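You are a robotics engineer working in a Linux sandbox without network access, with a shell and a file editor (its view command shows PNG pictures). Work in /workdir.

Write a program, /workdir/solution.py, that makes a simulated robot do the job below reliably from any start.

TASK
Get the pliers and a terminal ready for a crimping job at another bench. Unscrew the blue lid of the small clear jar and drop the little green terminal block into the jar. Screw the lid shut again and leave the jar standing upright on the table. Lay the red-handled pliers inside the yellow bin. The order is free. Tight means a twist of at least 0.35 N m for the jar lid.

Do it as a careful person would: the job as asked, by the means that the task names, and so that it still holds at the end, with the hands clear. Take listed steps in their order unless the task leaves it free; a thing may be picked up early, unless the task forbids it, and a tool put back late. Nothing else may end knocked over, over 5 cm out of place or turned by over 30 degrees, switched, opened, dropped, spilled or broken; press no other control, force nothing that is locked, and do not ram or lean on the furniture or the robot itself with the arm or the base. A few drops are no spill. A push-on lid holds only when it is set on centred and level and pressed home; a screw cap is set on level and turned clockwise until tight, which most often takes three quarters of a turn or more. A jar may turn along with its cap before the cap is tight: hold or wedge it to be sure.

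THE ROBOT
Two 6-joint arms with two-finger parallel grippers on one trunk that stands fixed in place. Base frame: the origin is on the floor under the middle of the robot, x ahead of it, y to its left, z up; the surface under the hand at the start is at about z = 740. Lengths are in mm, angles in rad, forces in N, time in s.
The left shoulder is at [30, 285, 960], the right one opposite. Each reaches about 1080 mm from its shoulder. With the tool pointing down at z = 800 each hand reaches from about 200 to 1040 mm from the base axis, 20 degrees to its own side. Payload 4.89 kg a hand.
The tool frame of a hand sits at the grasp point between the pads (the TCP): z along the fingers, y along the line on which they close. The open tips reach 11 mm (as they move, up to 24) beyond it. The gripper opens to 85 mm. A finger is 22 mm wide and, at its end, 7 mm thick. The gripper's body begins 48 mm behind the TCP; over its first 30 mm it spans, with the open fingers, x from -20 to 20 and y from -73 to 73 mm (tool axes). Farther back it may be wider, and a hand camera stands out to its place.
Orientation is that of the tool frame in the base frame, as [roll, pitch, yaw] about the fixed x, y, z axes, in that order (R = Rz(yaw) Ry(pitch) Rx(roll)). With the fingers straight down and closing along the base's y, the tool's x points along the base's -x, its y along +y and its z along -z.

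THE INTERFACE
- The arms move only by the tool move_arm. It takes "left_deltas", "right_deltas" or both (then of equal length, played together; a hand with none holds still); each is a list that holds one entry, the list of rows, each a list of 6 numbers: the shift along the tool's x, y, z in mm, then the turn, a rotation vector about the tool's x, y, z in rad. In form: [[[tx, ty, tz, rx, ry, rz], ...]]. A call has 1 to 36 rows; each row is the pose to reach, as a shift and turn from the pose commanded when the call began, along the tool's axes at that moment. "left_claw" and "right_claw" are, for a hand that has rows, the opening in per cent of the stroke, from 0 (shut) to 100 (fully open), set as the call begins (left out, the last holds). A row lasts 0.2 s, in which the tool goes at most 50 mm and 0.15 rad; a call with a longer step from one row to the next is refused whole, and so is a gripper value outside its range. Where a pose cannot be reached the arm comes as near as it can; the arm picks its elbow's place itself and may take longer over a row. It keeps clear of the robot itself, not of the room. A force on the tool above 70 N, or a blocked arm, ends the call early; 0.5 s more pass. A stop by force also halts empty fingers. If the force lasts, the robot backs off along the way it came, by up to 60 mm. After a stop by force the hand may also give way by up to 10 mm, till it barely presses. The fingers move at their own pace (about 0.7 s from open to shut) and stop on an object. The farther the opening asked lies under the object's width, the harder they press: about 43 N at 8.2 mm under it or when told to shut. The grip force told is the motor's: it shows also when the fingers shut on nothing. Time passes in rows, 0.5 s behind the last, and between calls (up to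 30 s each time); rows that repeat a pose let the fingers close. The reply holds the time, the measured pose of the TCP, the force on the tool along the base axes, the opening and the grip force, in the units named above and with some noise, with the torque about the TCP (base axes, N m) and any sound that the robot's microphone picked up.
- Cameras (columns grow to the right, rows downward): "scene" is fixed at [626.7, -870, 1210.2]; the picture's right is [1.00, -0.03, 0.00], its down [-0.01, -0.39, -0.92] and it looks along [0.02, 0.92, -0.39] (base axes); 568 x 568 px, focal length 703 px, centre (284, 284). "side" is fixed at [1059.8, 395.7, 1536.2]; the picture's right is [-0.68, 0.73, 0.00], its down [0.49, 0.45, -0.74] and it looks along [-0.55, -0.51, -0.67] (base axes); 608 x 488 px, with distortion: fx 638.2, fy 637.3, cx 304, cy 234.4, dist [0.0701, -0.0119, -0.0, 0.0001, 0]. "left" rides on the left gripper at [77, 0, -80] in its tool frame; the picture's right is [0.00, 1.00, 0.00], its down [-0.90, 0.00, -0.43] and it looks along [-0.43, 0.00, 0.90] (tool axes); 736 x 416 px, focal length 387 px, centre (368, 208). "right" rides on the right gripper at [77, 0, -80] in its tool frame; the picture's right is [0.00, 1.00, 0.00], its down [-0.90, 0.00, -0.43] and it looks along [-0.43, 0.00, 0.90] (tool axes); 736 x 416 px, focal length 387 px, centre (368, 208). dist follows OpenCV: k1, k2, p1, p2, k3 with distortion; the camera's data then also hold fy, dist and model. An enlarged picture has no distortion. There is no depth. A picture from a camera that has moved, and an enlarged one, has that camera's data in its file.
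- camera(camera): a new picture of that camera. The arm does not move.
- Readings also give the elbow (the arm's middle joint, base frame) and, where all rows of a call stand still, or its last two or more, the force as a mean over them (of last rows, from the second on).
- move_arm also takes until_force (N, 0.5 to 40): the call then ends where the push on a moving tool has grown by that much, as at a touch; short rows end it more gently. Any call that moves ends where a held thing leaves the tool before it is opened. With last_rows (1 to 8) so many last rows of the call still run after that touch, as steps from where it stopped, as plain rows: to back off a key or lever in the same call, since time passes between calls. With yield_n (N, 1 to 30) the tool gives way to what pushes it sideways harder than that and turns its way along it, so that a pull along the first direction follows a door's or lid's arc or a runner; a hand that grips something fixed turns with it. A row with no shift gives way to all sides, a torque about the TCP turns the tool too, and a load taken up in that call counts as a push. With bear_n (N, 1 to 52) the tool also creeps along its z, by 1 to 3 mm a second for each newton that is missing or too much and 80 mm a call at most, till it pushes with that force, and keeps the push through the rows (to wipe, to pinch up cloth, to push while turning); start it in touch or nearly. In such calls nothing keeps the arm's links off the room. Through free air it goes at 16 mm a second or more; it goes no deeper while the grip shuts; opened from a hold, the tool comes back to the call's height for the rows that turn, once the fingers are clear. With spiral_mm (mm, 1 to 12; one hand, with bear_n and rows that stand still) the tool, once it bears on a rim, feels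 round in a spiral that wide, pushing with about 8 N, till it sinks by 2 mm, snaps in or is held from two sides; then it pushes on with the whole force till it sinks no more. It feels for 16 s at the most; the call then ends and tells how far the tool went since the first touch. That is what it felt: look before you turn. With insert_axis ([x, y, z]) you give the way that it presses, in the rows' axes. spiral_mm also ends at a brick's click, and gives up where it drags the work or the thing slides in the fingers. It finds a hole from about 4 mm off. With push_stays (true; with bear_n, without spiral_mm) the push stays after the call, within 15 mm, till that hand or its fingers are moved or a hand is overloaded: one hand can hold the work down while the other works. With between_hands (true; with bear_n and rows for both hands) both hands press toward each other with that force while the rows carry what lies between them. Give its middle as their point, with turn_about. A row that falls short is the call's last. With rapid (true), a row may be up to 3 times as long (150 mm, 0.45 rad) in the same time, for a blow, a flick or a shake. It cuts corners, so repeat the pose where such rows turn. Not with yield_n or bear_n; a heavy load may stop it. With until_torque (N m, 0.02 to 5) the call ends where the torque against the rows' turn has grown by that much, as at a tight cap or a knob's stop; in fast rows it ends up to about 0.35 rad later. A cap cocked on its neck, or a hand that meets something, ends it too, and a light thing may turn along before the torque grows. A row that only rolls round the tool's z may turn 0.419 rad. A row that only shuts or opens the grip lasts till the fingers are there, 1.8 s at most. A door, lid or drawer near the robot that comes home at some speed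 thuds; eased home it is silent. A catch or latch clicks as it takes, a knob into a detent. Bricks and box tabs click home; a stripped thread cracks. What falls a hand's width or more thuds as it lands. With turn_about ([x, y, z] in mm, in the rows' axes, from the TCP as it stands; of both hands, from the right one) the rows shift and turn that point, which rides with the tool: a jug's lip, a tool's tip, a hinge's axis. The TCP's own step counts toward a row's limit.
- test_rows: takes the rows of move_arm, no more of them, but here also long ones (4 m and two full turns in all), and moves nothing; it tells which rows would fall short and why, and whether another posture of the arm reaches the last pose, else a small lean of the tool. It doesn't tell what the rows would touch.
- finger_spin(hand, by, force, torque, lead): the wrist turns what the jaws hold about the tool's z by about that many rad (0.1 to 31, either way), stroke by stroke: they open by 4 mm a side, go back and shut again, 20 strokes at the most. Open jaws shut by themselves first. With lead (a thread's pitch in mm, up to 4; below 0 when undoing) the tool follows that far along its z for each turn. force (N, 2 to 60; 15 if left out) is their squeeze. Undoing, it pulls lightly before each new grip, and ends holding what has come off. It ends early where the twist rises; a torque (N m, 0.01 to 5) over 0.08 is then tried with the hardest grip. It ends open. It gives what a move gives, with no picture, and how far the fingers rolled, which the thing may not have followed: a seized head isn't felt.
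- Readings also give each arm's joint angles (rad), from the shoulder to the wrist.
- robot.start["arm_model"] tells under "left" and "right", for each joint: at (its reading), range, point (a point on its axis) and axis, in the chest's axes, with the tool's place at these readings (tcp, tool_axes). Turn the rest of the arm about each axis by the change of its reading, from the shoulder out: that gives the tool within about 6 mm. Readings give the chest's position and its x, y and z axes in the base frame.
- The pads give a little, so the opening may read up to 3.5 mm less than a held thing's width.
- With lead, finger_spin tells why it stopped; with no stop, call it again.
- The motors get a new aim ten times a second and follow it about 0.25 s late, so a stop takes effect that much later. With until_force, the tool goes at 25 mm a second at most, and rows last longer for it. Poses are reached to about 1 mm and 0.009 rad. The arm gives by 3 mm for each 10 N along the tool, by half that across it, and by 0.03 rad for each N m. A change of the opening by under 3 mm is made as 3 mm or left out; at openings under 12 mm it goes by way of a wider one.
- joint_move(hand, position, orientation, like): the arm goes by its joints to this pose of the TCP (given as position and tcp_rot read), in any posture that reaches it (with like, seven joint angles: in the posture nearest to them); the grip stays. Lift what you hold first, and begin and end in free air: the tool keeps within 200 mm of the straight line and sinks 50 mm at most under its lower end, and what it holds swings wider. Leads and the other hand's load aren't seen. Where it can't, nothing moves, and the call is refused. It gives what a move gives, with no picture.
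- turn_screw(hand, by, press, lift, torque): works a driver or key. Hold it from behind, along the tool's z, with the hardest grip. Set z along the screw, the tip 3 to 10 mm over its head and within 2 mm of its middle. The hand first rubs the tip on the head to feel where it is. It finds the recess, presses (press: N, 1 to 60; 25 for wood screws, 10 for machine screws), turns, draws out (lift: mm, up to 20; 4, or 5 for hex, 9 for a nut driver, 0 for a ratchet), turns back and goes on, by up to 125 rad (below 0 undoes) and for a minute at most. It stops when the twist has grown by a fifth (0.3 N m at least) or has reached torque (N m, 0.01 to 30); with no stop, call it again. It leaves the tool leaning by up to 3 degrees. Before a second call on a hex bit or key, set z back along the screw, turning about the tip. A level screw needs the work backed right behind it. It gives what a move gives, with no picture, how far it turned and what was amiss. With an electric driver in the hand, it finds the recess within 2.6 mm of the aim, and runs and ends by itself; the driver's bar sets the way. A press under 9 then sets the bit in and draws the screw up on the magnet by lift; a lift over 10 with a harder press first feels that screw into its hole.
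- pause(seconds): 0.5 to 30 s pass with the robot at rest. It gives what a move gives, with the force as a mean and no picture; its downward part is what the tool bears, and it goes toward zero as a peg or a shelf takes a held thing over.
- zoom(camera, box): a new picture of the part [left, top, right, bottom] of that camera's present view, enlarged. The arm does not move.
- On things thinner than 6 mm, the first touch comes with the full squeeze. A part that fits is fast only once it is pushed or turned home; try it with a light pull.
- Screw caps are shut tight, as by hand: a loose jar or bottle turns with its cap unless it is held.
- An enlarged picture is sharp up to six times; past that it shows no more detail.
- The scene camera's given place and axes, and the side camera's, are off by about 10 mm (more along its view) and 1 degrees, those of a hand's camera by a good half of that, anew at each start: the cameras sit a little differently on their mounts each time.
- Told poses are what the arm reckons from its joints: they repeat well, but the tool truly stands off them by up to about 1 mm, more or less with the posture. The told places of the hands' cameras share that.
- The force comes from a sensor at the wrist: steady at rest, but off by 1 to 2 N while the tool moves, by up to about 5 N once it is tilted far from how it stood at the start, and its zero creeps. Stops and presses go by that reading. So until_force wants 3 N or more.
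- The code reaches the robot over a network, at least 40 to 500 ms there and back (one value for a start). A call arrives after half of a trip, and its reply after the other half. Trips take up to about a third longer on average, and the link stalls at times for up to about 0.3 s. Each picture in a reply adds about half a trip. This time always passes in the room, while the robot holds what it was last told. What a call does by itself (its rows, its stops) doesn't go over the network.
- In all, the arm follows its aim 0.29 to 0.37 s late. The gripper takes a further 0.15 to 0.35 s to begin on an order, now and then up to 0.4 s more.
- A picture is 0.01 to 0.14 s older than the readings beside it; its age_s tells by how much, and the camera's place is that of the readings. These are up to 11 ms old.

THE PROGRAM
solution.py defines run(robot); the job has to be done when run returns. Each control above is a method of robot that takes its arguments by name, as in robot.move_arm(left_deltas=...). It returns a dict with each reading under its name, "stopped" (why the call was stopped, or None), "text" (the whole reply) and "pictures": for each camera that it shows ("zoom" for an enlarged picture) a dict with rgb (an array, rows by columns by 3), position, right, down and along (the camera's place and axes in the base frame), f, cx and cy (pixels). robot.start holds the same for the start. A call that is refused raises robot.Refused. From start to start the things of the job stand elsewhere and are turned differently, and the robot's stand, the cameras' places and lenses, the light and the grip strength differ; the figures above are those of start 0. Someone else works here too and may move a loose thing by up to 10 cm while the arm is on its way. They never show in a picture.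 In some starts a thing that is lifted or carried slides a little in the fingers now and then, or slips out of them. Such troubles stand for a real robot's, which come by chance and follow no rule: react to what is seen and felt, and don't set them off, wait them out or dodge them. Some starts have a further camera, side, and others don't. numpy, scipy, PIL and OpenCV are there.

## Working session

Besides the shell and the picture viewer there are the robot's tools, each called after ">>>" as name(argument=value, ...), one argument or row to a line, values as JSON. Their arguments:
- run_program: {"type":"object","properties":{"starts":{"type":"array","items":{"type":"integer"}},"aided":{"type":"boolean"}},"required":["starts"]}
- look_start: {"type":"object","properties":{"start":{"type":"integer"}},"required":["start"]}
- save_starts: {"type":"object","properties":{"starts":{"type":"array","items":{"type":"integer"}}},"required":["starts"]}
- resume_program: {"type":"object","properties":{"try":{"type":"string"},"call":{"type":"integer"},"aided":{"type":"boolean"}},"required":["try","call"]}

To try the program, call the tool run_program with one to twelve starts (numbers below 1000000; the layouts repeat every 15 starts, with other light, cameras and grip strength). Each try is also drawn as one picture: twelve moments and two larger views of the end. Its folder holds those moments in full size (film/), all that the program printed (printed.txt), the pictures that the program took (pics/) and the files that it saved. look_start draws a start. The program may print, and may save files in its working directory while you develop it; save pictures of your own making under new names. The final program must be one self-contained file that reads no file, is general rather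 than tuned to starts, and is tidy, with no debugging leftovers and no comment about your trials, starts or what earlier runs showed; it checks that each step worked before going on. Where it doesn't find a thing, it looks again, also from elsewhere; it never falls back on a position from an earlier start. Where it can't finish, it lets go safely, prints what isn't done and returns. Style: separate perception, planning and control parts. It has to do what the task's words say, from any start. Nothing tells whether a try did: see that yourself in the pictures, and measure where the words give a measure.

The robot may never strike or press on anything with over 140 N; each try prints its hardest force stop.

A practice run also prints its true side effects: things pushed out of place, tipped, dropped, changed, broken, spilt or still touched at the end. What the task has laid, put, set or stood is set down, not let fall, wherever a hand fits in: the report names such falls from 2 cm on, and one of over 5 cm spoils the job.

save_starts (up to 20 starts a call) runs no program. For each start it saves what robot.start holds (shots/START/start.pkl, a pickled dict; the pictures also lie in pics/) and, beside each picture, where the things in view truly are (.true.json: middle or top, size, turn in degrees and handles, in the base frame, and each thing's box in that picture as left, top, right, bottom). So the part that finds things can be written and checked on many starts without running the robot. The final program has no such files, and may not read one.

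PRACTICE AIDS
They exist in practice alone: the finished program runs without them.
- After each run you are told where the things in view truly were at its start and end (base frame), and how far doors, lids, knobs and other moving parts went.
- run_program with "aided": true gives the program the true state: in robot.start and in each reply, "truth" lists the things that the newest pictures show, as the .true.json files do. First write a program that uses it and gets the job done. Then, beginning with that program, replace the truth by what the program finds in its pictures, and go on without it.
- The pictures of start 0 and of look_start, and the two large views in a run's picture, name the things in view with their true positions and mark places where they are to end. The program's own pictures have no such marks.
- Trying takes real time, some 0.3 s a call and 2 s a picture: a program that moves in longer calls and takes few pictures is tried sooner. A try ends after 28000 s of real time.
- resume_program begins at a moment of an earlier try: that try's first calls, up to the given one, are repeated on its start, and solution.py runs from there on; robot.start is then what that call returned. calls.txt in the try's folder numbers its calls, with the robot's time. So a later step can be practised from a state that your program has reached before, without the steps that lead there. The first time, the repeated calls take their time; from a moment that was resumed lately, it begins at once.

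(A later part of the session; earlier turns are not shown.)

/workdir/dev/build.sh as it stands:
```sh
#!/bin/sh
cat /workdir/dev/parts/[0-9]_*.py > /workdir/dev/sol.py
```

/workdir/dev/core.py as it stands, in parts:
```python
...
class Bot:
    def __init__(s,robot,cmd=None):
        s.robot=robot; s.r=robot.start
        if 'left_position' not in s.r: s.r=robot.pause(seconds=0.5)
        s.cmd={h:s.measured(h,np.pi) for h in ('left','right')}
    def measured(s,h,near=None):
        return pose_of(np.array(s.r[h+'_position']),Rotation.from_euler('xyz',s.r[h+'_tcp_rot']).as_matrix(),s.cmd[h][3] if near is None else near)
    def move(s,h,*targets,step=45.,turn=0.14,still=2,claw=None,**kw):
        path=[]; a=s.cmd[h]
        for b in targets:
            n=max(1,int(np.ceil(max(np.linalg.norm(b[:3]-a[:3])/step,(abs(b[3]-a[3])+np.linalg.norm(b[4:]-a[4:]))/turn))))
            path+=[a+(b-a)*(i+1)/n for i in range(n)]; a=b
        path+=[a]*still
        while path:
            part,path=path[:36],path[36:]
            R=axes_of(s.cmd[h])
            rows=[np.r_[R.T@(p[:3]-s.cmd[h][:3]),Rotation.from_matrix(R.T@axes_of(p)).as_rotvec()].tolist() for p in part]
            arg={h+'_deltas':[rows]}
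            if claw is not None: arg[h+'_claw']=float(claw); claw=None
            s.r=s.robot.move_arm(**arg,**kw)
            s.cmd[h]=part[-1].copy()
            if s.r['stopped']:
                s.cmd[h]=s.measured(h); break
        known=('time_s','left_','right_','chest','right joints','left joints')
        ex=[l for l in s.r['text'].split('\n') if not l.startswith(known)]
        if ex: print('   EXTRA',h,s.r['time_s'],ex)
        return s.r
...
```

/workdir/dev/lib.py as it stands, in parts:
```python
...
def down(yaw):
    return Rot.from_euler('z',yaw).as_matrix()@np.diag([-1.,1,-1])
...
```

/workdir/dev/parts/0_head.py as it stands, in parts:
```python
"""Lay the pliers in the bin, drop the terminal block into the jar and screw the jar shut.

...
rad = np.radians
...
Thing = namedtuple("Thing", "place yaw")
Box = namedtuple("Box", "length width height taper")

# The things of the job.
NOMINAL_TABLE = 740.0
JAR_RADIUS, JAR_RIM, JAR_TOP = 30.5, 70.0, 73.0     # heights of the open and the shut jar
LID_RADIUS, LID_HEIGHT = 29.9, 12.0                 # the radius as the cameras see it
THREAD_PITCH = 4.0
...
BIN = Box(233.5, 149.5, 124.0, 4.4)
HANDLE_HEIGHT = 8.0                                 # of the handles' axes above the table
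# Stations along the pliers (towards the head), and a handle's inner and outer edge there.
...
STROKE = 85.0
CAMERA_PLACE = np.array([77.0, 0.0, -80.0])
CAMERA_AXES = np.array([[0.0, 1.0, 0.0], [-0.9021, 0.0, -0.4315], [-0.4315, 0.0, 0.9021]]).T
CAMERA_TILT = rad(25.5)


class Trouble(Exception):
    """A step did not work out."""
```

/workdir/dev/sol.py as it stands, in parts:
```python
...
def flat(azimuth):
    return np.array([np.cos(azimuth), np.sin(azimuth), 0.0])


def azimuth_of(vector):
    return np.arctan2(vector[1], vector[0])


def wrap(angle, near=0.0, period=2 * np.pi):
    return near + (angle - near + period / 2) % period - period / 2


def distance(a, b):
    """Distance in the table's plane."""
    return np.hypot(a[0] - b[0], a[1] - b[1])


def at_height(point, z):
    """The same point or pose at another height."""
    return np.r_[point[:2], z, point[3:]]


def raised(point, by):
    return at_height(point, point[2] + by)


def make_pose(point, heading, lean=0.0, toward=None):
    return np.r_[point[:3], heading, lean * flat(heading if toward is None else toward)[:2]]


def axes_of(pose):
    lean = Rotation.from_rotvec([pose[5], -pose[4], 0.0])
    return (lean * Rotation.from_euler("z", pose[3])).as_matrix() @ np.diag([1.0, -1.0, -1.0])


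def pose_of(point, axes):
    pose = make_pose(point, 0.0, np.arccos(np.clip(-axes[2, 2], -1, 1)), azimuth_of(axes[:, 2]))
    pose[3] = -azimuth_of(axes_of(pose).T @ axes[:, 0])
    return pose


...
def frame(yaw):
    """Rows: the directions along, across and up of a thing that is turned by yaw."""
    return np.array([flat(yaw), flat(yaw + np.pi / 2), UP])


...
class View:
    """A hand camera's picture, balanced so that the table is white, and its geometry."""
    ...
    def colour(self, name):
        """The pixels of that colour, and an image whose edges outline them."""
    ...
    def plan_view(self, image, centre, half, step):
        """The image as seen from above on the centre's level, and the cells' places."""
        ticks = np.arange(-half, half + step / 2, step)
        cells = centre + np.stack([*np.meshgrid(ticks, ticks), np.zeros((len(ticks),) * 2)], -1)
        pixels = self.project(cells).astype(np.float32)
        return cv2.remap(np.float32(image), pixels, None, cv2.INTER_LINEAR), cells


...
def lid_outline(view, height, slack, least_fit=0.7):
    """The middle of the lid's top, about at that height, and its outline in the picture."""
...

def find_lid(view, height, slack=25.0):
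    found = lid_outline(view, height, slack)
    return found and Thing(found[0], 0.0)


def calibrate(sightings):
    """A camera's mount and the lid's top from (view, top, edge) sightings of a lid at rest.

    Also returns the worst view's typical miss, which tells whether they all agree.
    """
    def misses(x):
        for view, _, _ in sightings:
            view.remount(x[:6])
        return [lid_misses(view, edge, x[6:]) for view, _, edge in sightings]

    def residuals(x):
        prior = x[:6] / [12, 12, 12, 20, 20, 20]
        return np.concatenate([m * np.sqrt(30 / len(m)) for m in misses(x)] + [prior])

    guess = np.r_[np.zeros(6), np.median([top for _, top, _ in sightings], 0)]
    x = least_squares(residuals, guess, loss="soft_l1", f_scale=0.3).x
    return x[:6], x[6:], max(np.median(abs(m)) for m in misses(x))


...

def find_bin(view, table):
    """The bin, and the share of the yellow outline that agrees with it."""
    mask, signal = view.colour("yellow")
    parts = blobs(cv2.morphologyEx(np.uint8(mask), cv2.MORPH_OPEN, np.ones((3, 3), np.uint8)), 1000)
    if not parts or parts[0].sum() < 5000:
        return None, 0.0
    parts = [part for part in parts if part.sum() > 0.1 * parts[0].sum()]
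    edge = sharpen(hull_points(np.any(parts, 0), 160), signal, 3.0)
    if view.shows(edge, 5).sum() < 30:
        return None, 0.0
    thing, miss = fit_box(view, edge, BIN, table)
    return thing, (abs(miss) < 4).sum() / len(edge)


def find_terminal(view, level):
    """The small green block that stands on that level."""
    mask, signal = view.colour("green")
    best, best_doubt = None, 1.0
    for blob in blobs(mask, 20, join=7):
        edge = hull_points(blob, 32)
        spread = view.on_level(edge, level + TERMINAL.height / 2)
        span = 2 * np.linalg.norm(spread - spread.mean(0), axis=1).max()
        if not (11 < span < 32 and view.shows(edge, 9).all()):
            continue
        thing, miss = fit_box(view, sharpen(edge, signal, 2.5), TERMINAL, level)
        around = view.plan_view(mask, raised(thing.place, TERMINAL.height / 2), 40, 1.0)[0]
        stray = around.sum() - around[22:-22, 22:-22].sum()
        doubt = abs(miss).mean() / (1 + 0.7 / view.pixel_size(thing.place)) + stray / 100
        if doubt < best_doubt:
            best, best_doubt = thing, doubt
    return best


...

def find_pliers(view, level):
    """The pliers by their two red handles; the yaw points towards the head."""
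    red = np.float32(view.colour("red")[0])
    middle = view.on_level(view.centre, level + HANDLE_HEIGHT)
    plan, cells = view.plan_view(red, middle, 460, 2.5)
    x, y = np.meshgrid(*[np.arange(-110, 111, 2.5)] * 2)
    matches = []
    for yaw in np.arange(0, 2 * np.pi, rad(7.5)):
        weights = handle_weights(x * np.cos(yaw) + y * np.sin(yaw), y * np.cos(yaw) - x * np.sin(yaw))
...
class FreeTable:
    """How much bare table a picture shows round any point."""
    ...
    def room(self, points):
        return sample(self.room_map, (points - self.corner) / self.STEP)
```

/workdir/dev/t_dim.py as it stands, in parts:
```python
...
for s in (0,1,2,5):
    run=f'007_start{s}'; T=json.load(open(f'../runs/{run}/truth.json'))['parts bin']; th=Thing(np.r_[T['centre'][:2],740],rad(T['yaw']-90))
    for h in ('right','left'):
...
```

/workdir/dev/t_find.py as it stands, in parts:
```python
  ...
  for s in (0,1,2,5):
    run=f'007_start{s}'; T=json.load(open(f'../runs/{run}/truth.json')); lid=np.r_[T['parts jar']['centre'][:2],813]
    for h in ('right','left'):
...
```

View /workdir/dev/a.png

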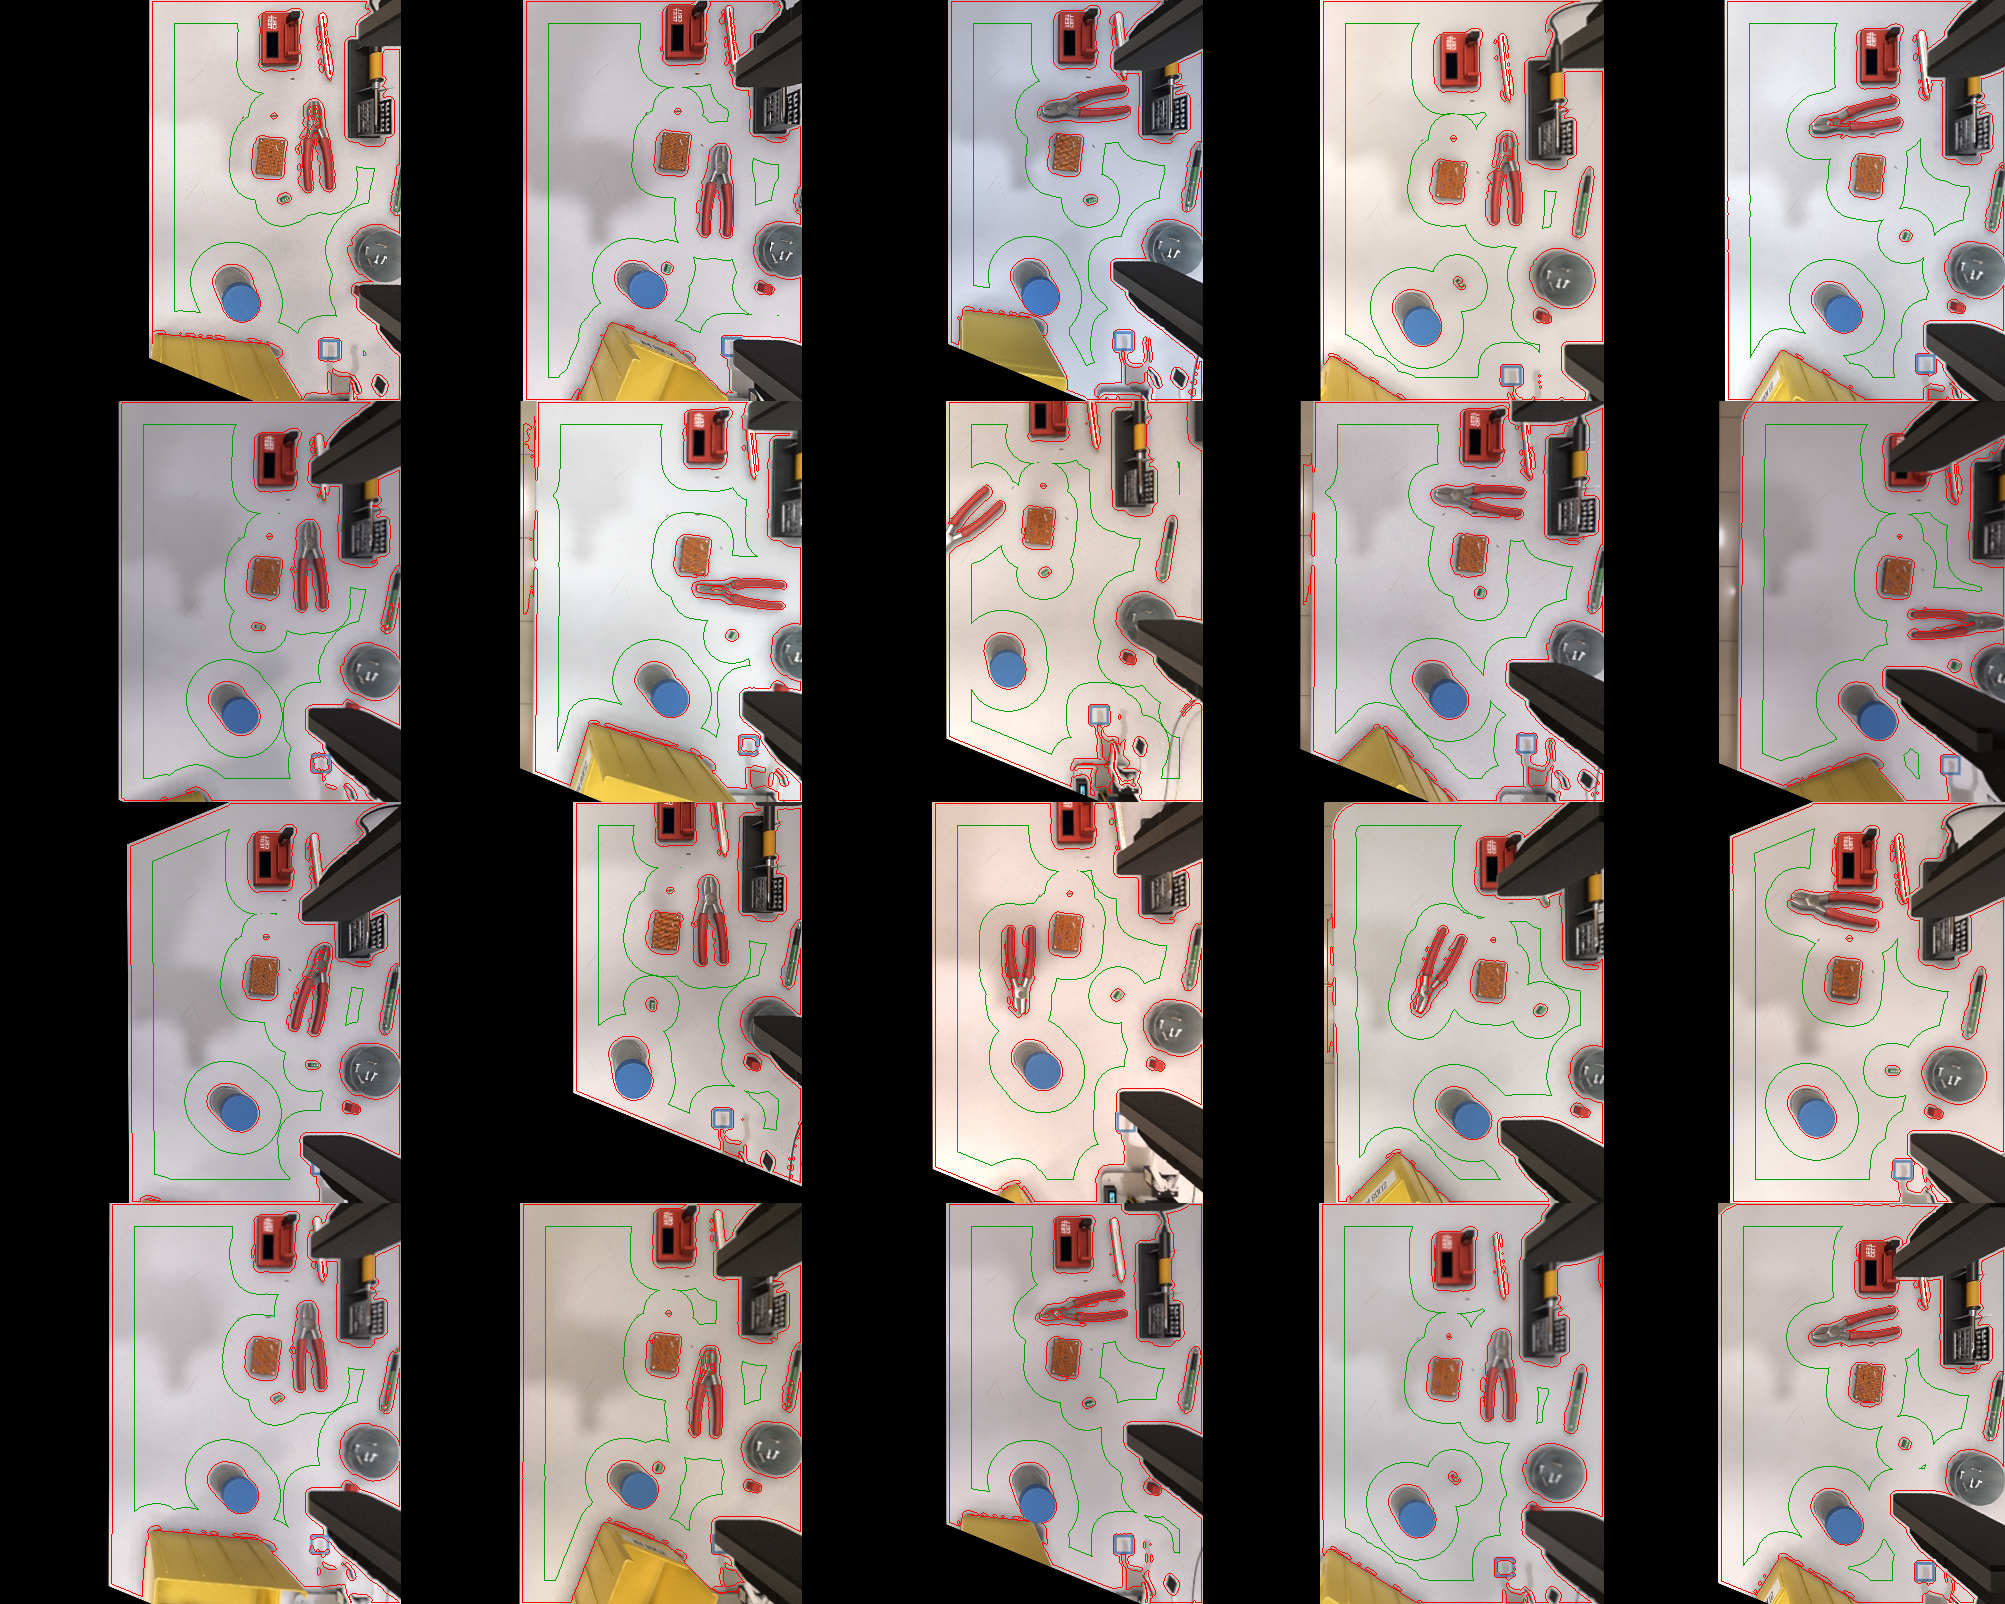

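```bash
cd /workdir/dev/parts; cat > 3_planning.py <<'E'
# ------------------------------------------------------------------------------ planning
# Hands and obstacles are sets of spheres, one row [x, y, z, radius] each.

def tip_reach(gap):
    """How far the fingertips stand out beyond the TCP."""
    return np.interp(gap, [9, 29, 47, 61, 75, 85], [24.6, 23.7, 21.6, 18.6, 14.8, 11.0])


def hand_spheres(pose, gap):
    finger = [[0, gap / 2 + 2, tip_reach(gap) - 10, 12], [0, gap / 2 + 5, -12, 13],
              [0, gap / 4 + 27, -38, 17], [0, gap / 8 + 43, -66, 20]]
    body = [[0, 0, -70, 28], [0, 0, -120, 42], [0, 0, -170, 45], [0, 0, -230, 55],
            [80, 0, -95, 19], [55, 0, -100, 16], [-38, 0, -98, 25]]
    spheres = np.r_[finger, np.multiply(finger, [1, -1, 1, 1]), body]
    spheres[:, :3] = pose[:3] + spheres[:, :3] @ axes_of(pose).T
    return spheres


def jar_spheres(jar_top):
    return np.array([[*raised(jar_top, -depth), JAR_RADIUS + 3] for depth in (14, 35, 56)])


def bin_spheres(bin_):
    along, across = BIN.length / 2 - 5, BIN.width / 2 - 5
    walls = [(x, y) for x in np.linspace(-along, along, 19) for y in (-across, across)]
    walls += [(x, y) for x in (-along, along) for y in np.linspace(-across, across, 13)]
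    points = np.array([[x, y, z] for x, y in walls for z in np.linspace(15, BIN.height - 5, 8)])
    return np.c_[bin_.place + points @ frame(bin_.yaw), np.full(len(points), 6.0)]


def clearance(pose, gap, obstacles):
    """The least room round a hand that comes straight down to the pose."""
    hand = np.concatenate([hand_spheres(raised(pose, dz), gap) for dz in (0, 20, 40, 70, 100)])
    apart = np.linalg.norm(hand[:, None, :3] - obstacles[:, :3], axis=-1)
    return (apart - hand[:, 3:] - obstacles[:, 3]).min()


def viewpoint(target, heading, reach, lean, pixel=(0, -40)):
    """The pose whose camera sees the target that far off, so far from the picture's middle."""
    pose = make_pose(np.zeros(3), heading, lean)
    axes = axes_of(pose)
    ray = axes @ CAMERA_AXES @ np.array([*pixel, CAMERA_FOCAL])
    pose[:3] = target - reach * ray / np.linalg.norm(ray) - axes @ CAMERA_PLACE
    return pose


def viewpoints(target, headings, reach):
    """Poses to look at the target from, the steepest view first."""
    return [viewpoint(target, heading, reach, lean) for lean in rad([22, 10, 0, -15]) for heading in headings]


def calibration_poses(target, homeward):
    """Views of the lid from all round, near and far, and in all parts of the picture."""
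    plan = [(0, 330, 0, (0, -60)), (-80, 270, 25, (-200, -80)), (-80, 290, -15, (200, -60)),
            (-30, 200, 5, (0, 20)), (0, 220, 25, (0, -90)), (80, 290, -15, (-200, -60)),
            (80, 270, 25, (200, -80)), (40, 200, 5, (0, 20)), (0, 300, -20, (0, -120))]
    return [viewpoint(target, homeward + rad(turn), reach, rad(lean), pixel) for turn, reach, lean, pixel in plan]


def lookouts(table):
    """Points of the bench to look at in a search, the likeliest first."""
    spots = [(720, -200), (580, 260), (540, -120), (780, 0), (600, -380), (600, 480), (860, -260), (800, 280)]
    return [np.array([x, y, table]) for x, y in spots]


def grip_height(level, gap, lean=0.0):
    """The TCP's height at which fingers at that gap end just above the level."""
    return level + tip_reach(gap) * np.cos(lean) + 11 * np.sin(lean) + 1.2


def grasps(kind, thing, base):
    """The grasps of a thing from above, the handiest first; a lean buys reach."""
    homeward = azimuth_of(base - thing.place)
    options = []
    for turn, width, cost in kind.grips:
        heading = thing.yaw + turn
        twist = abs(wrap(heading - homeward))
        outward = heading if twist > np.pi / 2 else heading + np.pi
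        for lean in rad([0, 12, 24, 36]):
            point = thing.place + kind.grip_offset * flat(thing.yaw) - 15 * np.sin(lean) * flat(outward)
            pose = make_pose(at_height(point, grip_height(thing.place[2], width, lean)), heading, lean, outward)
            options.append((cost + 0.2 * twist + 15 * lean, Grasp(pose, width, min(width + kind.slack, STROKE))))
    return [grasp for _, grasp in sorted(options, key=lambda option: option[0])]


def carried_to(pose, thing, goal):
    """Where the hand goes when the thing that it holds is shifted and turned to the goal."""
    turn = frame(goal.yaw - thing.yaw)
    return np.r_[goal.place + (pose[:3] - thing.place) @ turn, pose[3] + goal.yaw - thing.yaw,
                 pose[4:] @ turn[:2, :2]]


def free_spots(free, kind, wish, yaws):
    """Places with enough bare table for that kind of thing, the nearest to the wish first."""
    ticks = np.arange(-240, 241, 15)
    offsets = np.array([[x, y, 0] for x in ticks for y in ticks])
    for place in wish + offsets[np.argsort(np.linalg.norm(offsets, axis=1))]:
        for yaw in yaws:
            line = place + np.linspace(-1, 1, 7)[:, None] * kind.half_length * flat(yaw)
            if free.room(line).min() > kind.room:
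                yield Thing(place, yaw)


def bin_poses(bin_, grasp, thing):
    """The two ways to lay the pliers along the middle of the bin, with room for the camera."""
    poses = [make_pose(raised(bin_.place, BIN_FLOOR + grasp.pose[2] - thing.place[2]), bin_.yaw + turn)
             for turn in (0, np.pi)]
    return [np.r_[pose[:3] - 6 * flat(pose[3]), pose[3:]] for pose in poses]


def holds(jar_top, base):
    """The ways to hold the jar from the side, low enough to leave its lid free."""
    handiest = azimuth_of(jar_top - base) + rad(62)
    point = raised(jar_top, HOLD_HEIGHT - JAR_TOP)
    return [make_pose(point - 7 * flat(heading), heading, HOLD_LEAN)
            for heading in handiest + rad([0, -15, 15, -30, -45, 30, -60, -75])]


E
cat > 4_control.py <<'E'
# ------------------------------------------------------------------------------- control

class Arm:
    """One arm, its gripper and its camera."""

    def __init__(self, robot, side):
        self.robot, self.side = robot, side
        self.reading = robot.start
        self.base = np.add(robot.start["chest position"], robot.start["arm_model"][side]["point"][0])
        self.rest = make_pose([430.0, np.sign(self.base[1]) * 560.0, NOMINAL_TABLE + 380], np.pi)
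        self.travel_height = NOMINAL_TABLE + TRAVEL_HEIGHT
        self.mount = np.zeros(6)
        self.squeezing = False

    def read(self, name):
        return np.array(self.reading[f"{self.side}_{name}"], float)

    @property
    def pose(self):
        axes = Rotation.from_euler("xyz", self.read("tcp_rot")).as_matrix()
        return self.unwound(pose_of(self.read("position"), axes))

    @property
    def gap(self):
        return float(self.read("finger_gap"))

    @property
    def loaded(self):
        return self.squeezing and self.gap > 3.5

    def homeward(self, point):
        """The heading in the middle of the wrist's range."""
        return azimuth_of(point[:3] - self.base) + np.pi

    def unwound(self, pose):
        return np.r_[pose[:3], wrap(pose[3], self.homeward(pose)), pose[4:]]

    def path(self, poses, step, turn):
        path, last = [], self.pose
        for pose in map(self.unwound, poses):
            change = pose - last
            count = max(np.linalg.norm(change[:3]) / step, (abs(change[3]) + np.linalg.norm(change[4:])) / turn)
            path += list(np.linspace(last, pose, int(count) + 2)[1:])
            last = pose
        return path

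    def deltas(self, path):
        start = self.pose
        axes = axes_of(start)
        rows = [np.r_[(pose - start)[:3] @ axes, Rotation.from_matrix(axes.T @ axes_of(pose)).as_rotvec()]
                for pose in path]
        return {f"{self.side}_deltas": [np.array(rows).tolist()]}

    def route(self, *goals):
        """The way through the goals, over everything that stands on the table."""
        way, last = [], self.pose
        for goal in map(self.unwound, goals):
            if distance(last, goal) > 15 or abs(goal - last)[3:].max() > 0.25:
                way += [at_height(pose, self.travel_height) for pose in (last, goal)
                        if pose[2] < self.travel_height - 2]
            way.append(goal)
            last = goal
        return way

    def can_reach(self, *goals):
        for goal in goals:
            if distance(goal, self.base) > 1100 or abs(wrap(goal[3] - self.homeward(goal))) > rad(168):
                return False
        try:
            reply = self.robot.test_rows(**self.deltas(self.path(self.route(*goals), 400, 1.0)))
        except self.robot.Refused:
            return False
        return "fall short" not in reply["text"]

    def move(self, *poses, step=42.0, turn=0.13, **options):
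        """Go through the poses along straight lines; tells why it stopped early, if it did."""
        path = self.path(poses, step, turn)
        while path:
            part, path = path[:34], path[34:]
            self.reading = self.robot.move_arm(**self.deltas(part + part[-1:] * 2), **options)
            if self.reading["stopped"]:
                return self.reading["stopped"]
            if np.linalg.norm(self.pose[:3] - part[-1][:3]) > 20:
                raise Trouble(f"the {self.side} arm fell short of a pose")
        return None

    def travel(self, goal):
        way = self.route(goal)
        stopped = self.move(*[pose for corner in way[:-1] for pose in (corner, corner)], goal)
        if stopped:
            raise Trouble(f"the {self.side} arm was stopped on its way ({stopped})")
        if np.linalg.norm(self.pose[:3] - goal[:3]) > 2:
            self.move(goal)

    def touch(self, goal, force=4.0):
        """Go to the goal, or as far as the first touch; tells how much height was left."""
        if self.pose[2] - goal[2] > 25 and self.move(raised(goal, 20), step=10, until_force=force + 2):
            return self.pose[2] - goal[2]
        self.move(goal, step=1.6, until_force=force)
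        return self.pose[2] - goal[2]

    def rise(self):
        """Draw the hand straight up to the travel height."""
        pose = self.pose
        if pose[2] < self.travel_height - 2:
            self.move(raised(pose, min(20, self.travel_height - pose[2])), step=8)
            self.move(at_height(pose, self.travel_height), step=25)

    def grip(self, gap):
        """Set the fingers; 0 squeezes with the full force."""
        self.squeezing = gap == 0
        claw = {f"{self.side}_claw": float(np.clip(100 * gap / STROKE, 0, 100))}
        self.reading = self.robot.move_arm(**{f"{self.side}_deltas": [[[0.0] * 6] * 4]}, **claw)

    def settle(self):
        self.reading = self.robot.pause(seconds=0.5)

    def feel_in(self):
        """Feel round in a spiral till the held thing sinks onto its seat."""
        self.reading = self.robot.move_arm(**{f"{self.side}_deltas": [[[0.0] * 6] * 3]}, bear_n=8, spiral_mm=6)

    def look(self):
        return View(self.robot.camera(camera=self.side)["pictures"][self.side], self.mount)

    def first_reached(self, poses):
        return next((pose for pose in poses if self.can_reach(pose)), None)


E
cat > 5_task.py <<'E'
# ---------------------------------------------------------------------------------- task

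def find_loose_lid(view, table):
    lid = find_lid(view, table + LID_HEIGHT)
    return lid and Thing(at_height(lid.place, table), 0.0)


def find_whole_bin(view, table):
    bin_, share = find_bin(view, table)
    return bin_ if share > 0.5 else None


QUARTERS = rad([0, 180, 90, 270])
PLIERS = Kind("pliers", find_pliers, [(turn, 48.0, 0) for turn in QUARTERS[:2]],
              grip_offset=4.0, slack=16.0, half_length=60.0, room=48.0)
BLOCK = Kind("terminal block", find_terminal, list(zip(QUARTERS, (8.0, 8.0, 15.0, 15.0), (0, 0, 1, 1))),
             grip_offset=0.0, slack=20.0, half_length=0.0, room=45.0)
LID = Kind("lid", find_loose_lid, [(turn, 61.0, 0) for turn in rad(np.arange(0, 360, 30))],
           grip_offset=0.0, slack=20.0, half_length=0.0, room=55.0)


def persist(step, *arguments, tries=4, tidy=None):
    """Repeat a step that runs into trouble."""
    for left in reversed(range(tries)):
        try:
            return step(*arguments)
        except Trouble as trouble:
            print(f"{step.__name__}: {trouble}")
            if tidy:
                tidy()
            if not left:
                raise


class Job:
    def __init__(self, robot):
        self.left, self.right = Arm(robot, "left"), Arm(robot, "right")
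        self.table = NOMINAL_TABLE
        self.jar_top = None         # the middle of the shut lid's top
        self.bin = None
        self.places = {}            # where the loose things were last seen
        self.hold = None            # the right hand's pose while it holds the jar
        self.lid_tight, self.lid_on, self.filled, self.stowed = True, True, False, False

    # -------- sharing the bench

    def free_arms(self):
        return [self.left] if self.hold is not None else [self.right, self.left]

    def park(self, arm):
        if np.linalg.norm(arm.pose[:3] - arm.rest[:3]) > 30:
            arm.travel(arm.rest)

    def use(self, arm):
        """Give this arm the bench."""
        for other in self.free_arms():
            if other is not arm:
                self.park(other)
        return arm

    def obstacles(self):
        parts = [jar_spheres(self.jar_top)]
        if self.bin:
            parts.append(bin_spheres(self.bin))
        if self.hold is not None:
            parts.append(hand_spheres(self.hold, 2 * JAR_RADIUS))
        return np.concatenate(parts)

    def nearest_arm(self, point):
        return min(self.free_arms(), key=lambda arm: distance(point, arm.base))

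    # -------- looking

    def look_at(self, arm, target, reach, headings=None):
        """A picture of the target, or None if this arm cannot get one."""
        home = self.use(arm).homeward(target)
        poses = viewpoints(target, headings or [home, home + 0.7, home - 0.7], reach)
        pose = arm.first_reached(pose for pose in poses if pose[2] > arm.travel_height - 25)
        if pose is None:
            return None
        arm.travel(pose)
        return arm.look()

    def search(self, name, find, confirm, last):
        """Look where a thing was last seen, then all over the bench."""
        found = last and confirm(last)
        for reach in (400, 320):
            for target in ([last.place] if last else []) + lookouts(self.table):
                if found:
                    return found
                view = self.look_at(self.nearest_arm(target), target, reach)
                glimpse = view and find(view)
                found = glimpse and confirm(glimpse)
        if found:
            return found
        raise Trouble(f"the {name} is nowhere to be seen")

    def locate(self, kind):
        def find(view):
            return kind.find(view, self.table)

        def confirm(thing):
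            view = self.look_at(self.nearest_arm(thing.place), thing.place, 290)
            return view and find(view)

        self.places[kind.name] = self.search(kind.name, find, confirm, self.places.get(kind.name))
        return self.places[kind.name]

    def locate_jar(self, arm):
        def find(view):
            return find_lid(view, self.table + JAR_TOP, 45)

        def confirm(lid):
            view = self.look_at(arm, lid.place, 260)
            return view and find(view)

        last = None if self.jar_top is None else Thing(self.jar_top, 0.0)
        self.jar_top = self.search("jar", find, confirm, last).place

    def sight_bin(self, arm, bin_):
        """Measure the bin from above, with its length across the picture."""
        for _ in range(3):
            rim = raised(bin_.place, BIN.height)
            across = wrap(bin_.yaw + np.pi / 2, arm.homeward(rim), np.pi)
            view = self.look_at(arm, rim, 240, [across, across + np.pi])
            seen, share = find_bin(view, self.table) if view else (None, 0.0)
            if seen is None:
                return None
            if share > 0.5 and distance(seen.place, bin_.place) < 30:
                return seen
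            bin_ = seen
        return None

    def locate_bin(self):
        self.bin = self.search("bin", lambda view: find_bin(view, self.table)[0],
                               lambda bin_: self.sight_bin(self.left, bin_), self.bin)

    def calibrate_camera(self, arm):
        """Measure how the camera sits on the hand, with the jar's lid as the target."""
        self.locate_jar(arm)
        sightings = []
        for pose in calibration_poses(self.jar_top, wrap(np.pi, arm.homeward(self.jar_top))):
            if arm.can_reach(pose):
                arm.travel(pose)
                view = arm.look()
                found = lid_outline(view, self.jar_top[2], 45)
                if found:
                    sightings.append((view, *found))
        if len(sightings) < 5:
            raise Trouble("too few views of the lid")
        mount, top, worst = calibrate(sightings)
        if worst > 1.8:
            raise Trouble("the views of the lid disagree")
        arm.mount, self.jar_top = mount, top

    def survey(self):
        heights = []
        for arm in (self.right, self.left):
            persist(self.calibrate_camera, arm)
            heights.append(self.jar_top[2])
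        self.table = np.mean(heights) - JAR_TOP
        for arm in (self.right, self.left):
            arm.travel_height = self.table + TRAVEL_HEIGHT
        persist(self.locate_bin, tries=2)

    # -------- picking and placing

    def choose_grasp(self, arm, kind, thing, upright=False):
        obstacles = self.obstacles()
        options = [grasp for grasp in grasps(kind, thing, arm.base) if not (upright and grasp.pose[4:].any())]
        for least in (8.0, 0.0):
            for grasp in options:
                if clearance(grasp.pose, grasp.opening, obstacles) > least and arm.can_reach(grasp.pose):
                    return grasp
        return None

    def pick(self, arm, kind, upright=False):
        """Pick the thing up, looking once more from just above it; gives the grasp and the thing."""
        thing, hovering = self.places[kind.name], False
        self.use(arm)
        for _ in range(5):
            grasp = self.choose_grasp(arm, kind, thing, upright)
            if grasp is None:
                raise Trouble(f"the {arm.side} hand cannot get at the {kind.name}")
            hover = raised(grasp.pose, HOVER)
            if hovering and distance(arm.pose, hover) < 6 and abs(wrap(arm.pose[3] - hover[3])) < 0.25:
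                break
            arm.travel(hover if hovering else at_height(hover, arm.travel_height))
            arm.grip(grasp.opening)
            arm.touch(hover, force=6)
            thing, hovering = kind.find(arm.look(), self.table), True
            if thing is None:
                raise Trouble(f"the {kind.name} is no longer there")
            self.places[kind.name] = thing
        else:
            raise Trouble(f"the {kind.name} does not keep its place")
        arm.move(hover)
        if arm.touch(raised(grasp.pose, -10)) > 17:
            raise Trouble(f"the fingers met something on their way down to the {kind.name}")
        arm.move(raised(arm.pose, tip_reach(grasp.width) - tip_reach(grasp.opening) + 1.2))
        arm.grip(0)
        if not abs(arm.gap - grasp.width + 1) < 5:
            arm.grip(grasp.opening)
            raise Trouble(f"the grip missed the {kind.name}")
        grasp = grasp._replace(pose=arm.pose)
        arm.rise()
        self.check_grip(arm, kind)
        return grasp, thing

    def check_grip(self, arm, kind):
        if not arm.loaded:
            self.places[kind.name] = Thing(at_height(arm.pose[:3], self.table), 0.0)
            raise Trouble(f"the {kind.name} slipped out of the fingers")

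    def carry(self, arm, kind, pose):
        try:
            arm.travel(pose)
        finally:
            self.check_grip(arm, kind)

    def set_down(self, arm, kind, pose):
        """Lower what the hand holds till it rests, and let go."""
        self.carry(arm, kind, at_height(pose, arm.travel_height))
        short = arm.touch(raised(pose, -8)) - 8
        self.check_grip(arm, kind)
        if short > 20:
            raise Trouble(f"something is in the way of the {kind.name}")
        if short > 5:
            arm.touch(raised(pose, -2), force=10)
        arm.grip(arm.gap + 11)
        arm.rise()

    def choose_spot(self, arm, kind, carried, wish, yaws):
        """A free place for the thing, and the pose that sets it down there."""
        for reach in (400, 330, 470):
            view = self.look_at(arm, wish, reach)
            if view is None:
                continue
            obstacles, tested = self.obstacles(), 0
            for spot in free_spots(FreeTable(view, wish), kind, wish, yaws):
                pose = carried(spot)
                if clearance(pose, kind.grips[0][1] + kind.slack, obstacles) > 20:
                    if arm.can_reach(pose):
                        return spot, pose
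                    tested += 1
                    if tested > 20:
                        break
        raise Trouble(f"there is no free place for the {kind.name}")

    def bring_near(self, kind):
        """Move a thing to a free place where the left hand can take it."""
        thing = self.places[kind.name]
        for arm in self.free_arms():
            grasp = self.choose_grasp(self.use(arm), kind, thing)
            if grasp:
                break
        else:
            raise Trouble(f"neither hand can get at the {kind.name}")
        wish = at_height(self.jar_top, self.table) + [-140, -110, 0]
        spot, _ = self.choose_spot(arm, kind, lambda spot: carried_to(grasp.pose, thing, spot), wish,
                                   rad([90, 270, 135, 315]))
        grasp, thing = self.pick(arm, kind)
        poses = [carried_to(grasp.pose, thing, spot._replace(yaw=spot.yaw + turn)) for turn in (0, np.pi)]
        pose = arm.first_reached(poses)
        self.set_down(arm, kind, grasp.pose if pose is None else pose)
        self.places[kind.name] = thing if pose is None else spot

    def empty_hands(self):
        """After trouble: lift the free hands, and set down what they still hold."""
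        for arm in self.free_arms():
            if arm.squeezing and not arm.loaded:
                arm.grip(40)
            arm.rise()

    # -------- the pliers

    def stow_pliers(self):
        thing = self.locate(PLIERS)
        arm = self.hand_for_bin(thing)
        if arm is None:
            self.bring_near(PLIERS)
            arm = self.left
        grasp, thing = self.pick(arm, PLIERS, upright=True)
        bin_ = self.sight_bin(arm, self.bin)
        self.check_grip(arm, PLIERS)
        if bin_ is None:
            raise Trouble("the bin is not where it was")
        self.bin = bin_
        pose = arm.first_reached(bin_poses(self.bin, grasp, thing))
        if pose is None:
            raise Trouble("the bin is out of reach")
        self.carry(arm, PLIERS, at_height(pose, arm.travel_height))
        arm.look()
        self.set_down(arm, PLIERS, pose)
        self.places[PLIERS.name] = self.bin
        self.check_pliers(arm)

    def hand_for_bin(self, thing):
        """A hand that can take the pliers straight to the bin."""
        for arm in self.free_arms():
            grasp = self.choose_grasp(self.use(arm), PLIERS, thing, upright=True)
            if grasp and arm.first_reached(bin_poses(self.bin, grasp, thing)) is not None:
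                return arm
        return None

    def check_pliers(self, arm):
        view = self.look_at(arm, self.bin.place, 340)
        pliers = view and find_pliers(view, self.table + BIN_FLOOR)
        self.stowed = bool(pliers) and distance(pliers.place, self.bin.place) < 55
        if not self.stowed:
            raise Trouble("the pliers are not in the bin")

    # -------- the jar

    def hold_jar(self):
        arm = self.use(self.right)
        if self.lid_on:
            self.locate_jar(arm)
        for _ in range(4):
            obstacles = bin_spheres(self.bin)
            pose = arm.first_reached(p for p in holds(self.jar_top, arm.base) if clearance(p, STROKE, obstacles) > 5)
            if pose is None:
                raise Trouble("there is no room to hold the jar")
            arm.grip(STROKE)
            arm.travel(raised(np.r_[pose[:3] - 25 * flat(pose[3]), pose[3:]], 95))
            if not self.lid_on:
                break
            lid = find_lid(arm.look(), self.table + JAR_TOP)
            if lid and distance(lid.place, self.jar_top) < 5:
                break
            self.locate_jar(arm)
        arm.move(raised(pose, 75))
        if arm.touch(pose) > 8:
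            raise Trouble("the hand met something on its way down to the jar")
        arm.grip(0)
        if abs(arm.gap - 2 * JAR_RADIUS + 2) > 4:
            arm.grip(STROKE)
            raise Trouble("the grip missed the jar")
        self.hold = arm.pose

    def release_jar(self):
        if self.hold is not None:
            self.park(self.left)
            self.right.grip(STROKE)
            self.right.rise()
            self.hold = None

    def lid_pose(self, turn=0.0, lift=0.0):
        """The left hand on the lid, its camera turned away from the other hand."""
        return make_pose(raised(self.jar_top, LID_GRIP + lift), self.hold[3] + turn)

    def measure_lid(self, height, slack=25):
        lid = find_lid(self.left.look(), height, slack)
        if lid is None:
            raise Trouble("the lid is not where it should be")
        return lid.place

    def unscrew(self):
        arm = self.left
        arm.grip(STROKE)
        arm.travel(self.lid_pose(0, HOVER))
        self.jar_top = self.measure_lid(self.jar_top[2])
        arm.move(self.lid_pose(-SWING, HOVER))
        if arm.touch(self.lid_pose(-SWING)) > 3:
            raise Trouble("the fingers met something on their way down to the lid")
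        self.jar_top = at_height(self.jar_top, self.measure_lid(self.jar_top[2])[2])
        rise, free_turn = 0.0, 0.0
        for _ in range(12):
            arm.grip(0)
            self.lid_tight = False
            arm.move(self.lid_pose(SWING, rise + STROKE_RISE), turn=0.09)
            if abs(arm.read("wrist_torque")[2]) < 0.25:
                free_turn += 2 * SWING
                rise = min(rise + STROKE_RISE, 3.5)
            if free_turn > rad(350):
                break
            arm.grip(LID.grips[0][1] + 14)
            if 2 * SWING < free_turn < 5 * SWING:
                self.jar_top = at_height(self.measure_lid(self.jar_top[2]), self.jar_top[2])
            arm.move(self.lid_pose(-SWING, rise))
        else:
            arm.grip(STROKE)
            raise Trouble("the lid does not turn")

    def open_jar(self):
        arm = self.left
        wish = at_height(self.jar_top, self.table) + [-130, 10, 0]
        height = grip_height(self.table, LID.grips[0][1])
        spot, pose = self.choose_spot(arm, LID, lambda spot: make_pose(at_height(spot.place, height), spot.yaw), wish,
                                      self.hold[3] + rad([0, 40, 80, 120]))
        self.unscrew()
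        arm.move(raised(arm.pose, 18), step=3)
        aside = arm.pose + np.r_[12 * flat(self.hold[3] + np.pi / 2), 0, 0, 0]
        if arm.move(aside, step=2, until_force=6) and arm.loaded:
            arm.touch(self.lid_pose(SWING))
            arm.grip(STROKE)
            raise Trouble("the lid is still on its thread")
        self.lid_on = False
        self.set_down(arm, LID, pose)
        self.places[LID.name] = spot

    def take(self, kind):
        """Pick a thing up with the left hand while the right one holds the jar."""
        try:
            self.locate(kind)
        except Trouble:
            self.release_jar()
            self.locate(kind)
        if self.hold is None or not self.choose_grasp(self.left, kind, self.places[kind.name], upright=True):
            self.release_jar()
            self.bring_near(kind)
            persist(self.hold_jar, tidy=self.empty_hands)
        return self.pick(self.left, kind, upright=True)

    def jar_is_filled(self):
        floor = at_height(self.jar_top, self.table + 7)
        view = self.look_at(self.left, floor, 270, [self.hold[3], self.hold[3] + 0.7])
        green, cells = view.plan_view(view.colour("green")[0], floor, 30, 1.0)
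        return green[np.linalg.norm(cells - floor, axis=-1) < JAR_RADIUS - 2].sum() > 35

    def fill_jar(self):
        arm = self.left
        self.take(BLOCK)
        mouth = at_height(self.jar_top, self.table + JAR_RIM)
        pose = make_pose(raised(mouth, tip_reach(0) - DROP_DEPTH), self.hold[3] + rad(50))
        self.carry(arm, BLOCK, at_height(pose, arm.travel_height))
        short = arm.touch(pose)
        self.check_grip(arm, BLOCK)
        if short > DROP_DEPTH - 12:
            raise Trouble("the fingers do not go into the jar")
        arm.grip(arm.gap + 7)
        arm.rise()
        arm.grip(STROKE)
        self.filled = self.jar_is_filled()
        if not self.filled:
            raise Trouble("the terminal block is not in the jar")

    def seat_lid(self):
        arm = self.left
        self.carry(arm, LID, self.lid_pose(SWING, HOVER))
        for _ in range(3):
            arm.move(self.lid_pose(SWING, 28), step=15)
            self.check_grip(arm, LID)
            offset = self.measure_lid(arm.pose[2] - LID_GRIP) - arm.pose[:3]
            seat = make_pose(self.jar_top - offset, self.hold[3] + SWING)
            for _ in range(2):
                arm.move(raised(seat, 16))
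            if arm.touch(seat, force=6) > SEATED:
                arm.feel_in()
            if arm.pose[2] - seat[2] < SEATED:
                self.lid_on = True
                return
            arm.move(raised(arm.pose, 12))
        raise Trouble("the lid does not sit down on the jar")

    def screw_down(self):
        arm = self.left
        rise = 3.0
        for _ in range(9):
            arm.grip(LID.grips[0][1] + 14)
            arm.move(self.lid_pose(SWING, rise))
            arm.grip(0)
            rise = max(rise - STROKE_RISE, -0.5)
            if arm.move(self.lid_pose(-SWING, rise), turn=0.05, until_torque=TIGHTENING):
                arm.settle()
                print("torque", arm.read("wrist_torque"))
                break
        else:
            arm.grip(STROKE)
            raise Trouble("the lid does not get tight")
        arm.grip(STROKE)
        arm.move(self.lid_pose(-SWING))
        proud = self.measure_lid(self.jar_top[2])[2] - self.jar_top[2]
        print("proud", proud)
        arm.rise()
        if proud > 1.8:
            raise Trouble("the lid stands too high")
        self.lid_tight = True

    def close_jar(self):
        self.take(LID)
        self.seat_lid()
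        self.screw_down()

    def load_jar(self):
        def stage():
            self.locate(BLOCK)
            self.bring_near(BLOCK)

        persist(stage, tidy=self.empty_hands)
        persist(self.hold_jar, tidy=self.empty_hands)
        persist(self.open_jar, tidy=self.empty_hands)
        persist(self.fill_jar, tidy=self.empty_hands)
        persist(self.close_jar, tidy=self.empty_hands)
        self.release_jar()


def run(robot):
    job = Job(robot)
    job.survey()
    persist(job.stow_pliers, tidy=job.empty_hands)
    job.load_jar()
    for arm in job.free_arms():
        job.park(arm)
E
python3 - <<'E'
p='0_head.py'; s=open(p).read()
s=s.replace('''Box = namedtuple("Box", "length width height taper")
''','''Box = namedtuple("Box", "length width height taper")
Grasp = namedtuple("Grasp", "pose width opening")
# grips: (turn from the thing's yaw, width there, cost); slack: how much wider the fingers open;
# half_length and room: the line round which it needs so much bare table to be set down.
Kind = namedtuple("Kind", "name find grips grip_offset slack half_length room")
''')
s=s.replace('''HANDLE_HEIGHT = 8.0 ''','''BIN_FLOOR = 3.0
HANDLE_HEIGHT = 8.0 ''')
s=s.replace('''CAMERA_TILT = rad(25.5)
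''','''CAMERA_FOCAL = 387.0

# How the job is done.
TRAVEL_HEIGHT = 190.0                               # of the TCP above the table
HOVER = 55.0                                        # the last look is taken so far above a grasp
HOLD_HEIGHT, HOLD_LEAN = 39.0, rad(72)              # the side hold of the jar
LID_GRIP = 9.0                                      # the TCP above the lid's top
SWING = rad(37)                                     # half a stroke of the wrist on the lid
STROKE_RISE = THREAD_PITCH * SWING / np.pi
SEATED = 6.0                                        # a seated lid is less far above a shut one
TIGHTENING = 0.55                                   # N m
DROP_DEPTH = 28.0                                   # the fingers reach so far into the jar
''')
open(p,'w').write(s)
E
cd /workdir/dev; ./build.sh; cat > wrap.py <<'E'
import sys, json, time, traceback, numpy as np
import sol
class Spy:
    def __init__(s,robot,log):
        s._r=robot; s._log=log; s.start=robot.start; s.Refused=robot.Refused; s.n=0; s.last={}
    def __getattr__(s,name):
        f=getattr(s._r,name)
        def g(**kw):
            s.n+=1
            st=[fr.name for fr in traceback.extract_stack()[:-1] if fr.filename.endswith('sol.py') and fr.name not in ('run','persist','<genexpr>','<lambda>')]
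            r=f(**kw)
            h='left' if 'left_deltas' in kw or kw.get('camera')=='left' else 'right'
            opt={k:v for k,v in kw.items() if not k.endswith('deltas')}
            if name=='test_rows': msg=r['text'][:110]
            elif name=='camera': msg=''
            else:
                if name=='pause': h='left'
                a=lambda k:np.round(r[h+'_'+k],2).tolist()
                p=sol.pose_of(np.array(r[h+'_position']),sol.Rotation.from_euler('xyz',r[h+'_tcp_rot']).as_matrix())
                ex=[l for l in r['text'].split('\n') if not l.startswith(('time_s','left_','right_','chest'))]
                msg=f"t={r['time_s']} {a('position')} h={np.degrees(p[3]):.1f} l={np.degrees(np.hypot(*p[4:])):.1f} F={a('contact_force')} T={a('wrist_torque')} gap={a('finger_gap')} {' '.join(ex)[:200]}"
            print(s.n,'>'.join(st[-4:]),name if name!='move_arm' else '',h,opt or '',msg,file=s._log,flush=True)
            for t in r.get('truth',[]) or []:
                if t['name'] in ('parts jar','jar lid','pliers','terminal block','parts bin'):
                    k=(t['centre'],t['yaw'],t['tilt'])
                    if s.last.get(t['name'])!=k: print('        *',t['name'],*k,file=s._log); s.last[t['name']]=k
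            return r
        return g
def run(robot):
    log=open('log.txt','w')
    def pr(*a,**k): print(*a,**k); print('  >>>',*a,file=log,flush=True)
    sol.print=pr
    def spy(name):
        f=getattr(sol,name)
        def g(*a,**k):
            r=f(*a,**k); print('      =',name,str(r).replace('array','').replace('\n',' ')[:200],file=log,flush=True); return r
        setattr(sol,name,g); return g
    np.set_printoptions(precision=2,suppress=True,linewidth=200)
    for n in ('find_lid','find_bin','calibrate'): spy(n)
    fp=spy('find_pliers'); ft=spy('find_terminal')
    sol.PLIERS=sol.PLIERS._replace(find=fp); sol.BLOCK=sol.BLOCK._replace(find=ft)
    try: sol.run(Spy(robot,log))
    except Exception: traceback.print_exc(file=log); log.flush(); raise
E
cat > ../solution.py <<'E'
import sys
sys.path.insert(0,'/workdir/dev')
from wrap import run
E
python3 -c "import sol"
```

```text
(no output)
```

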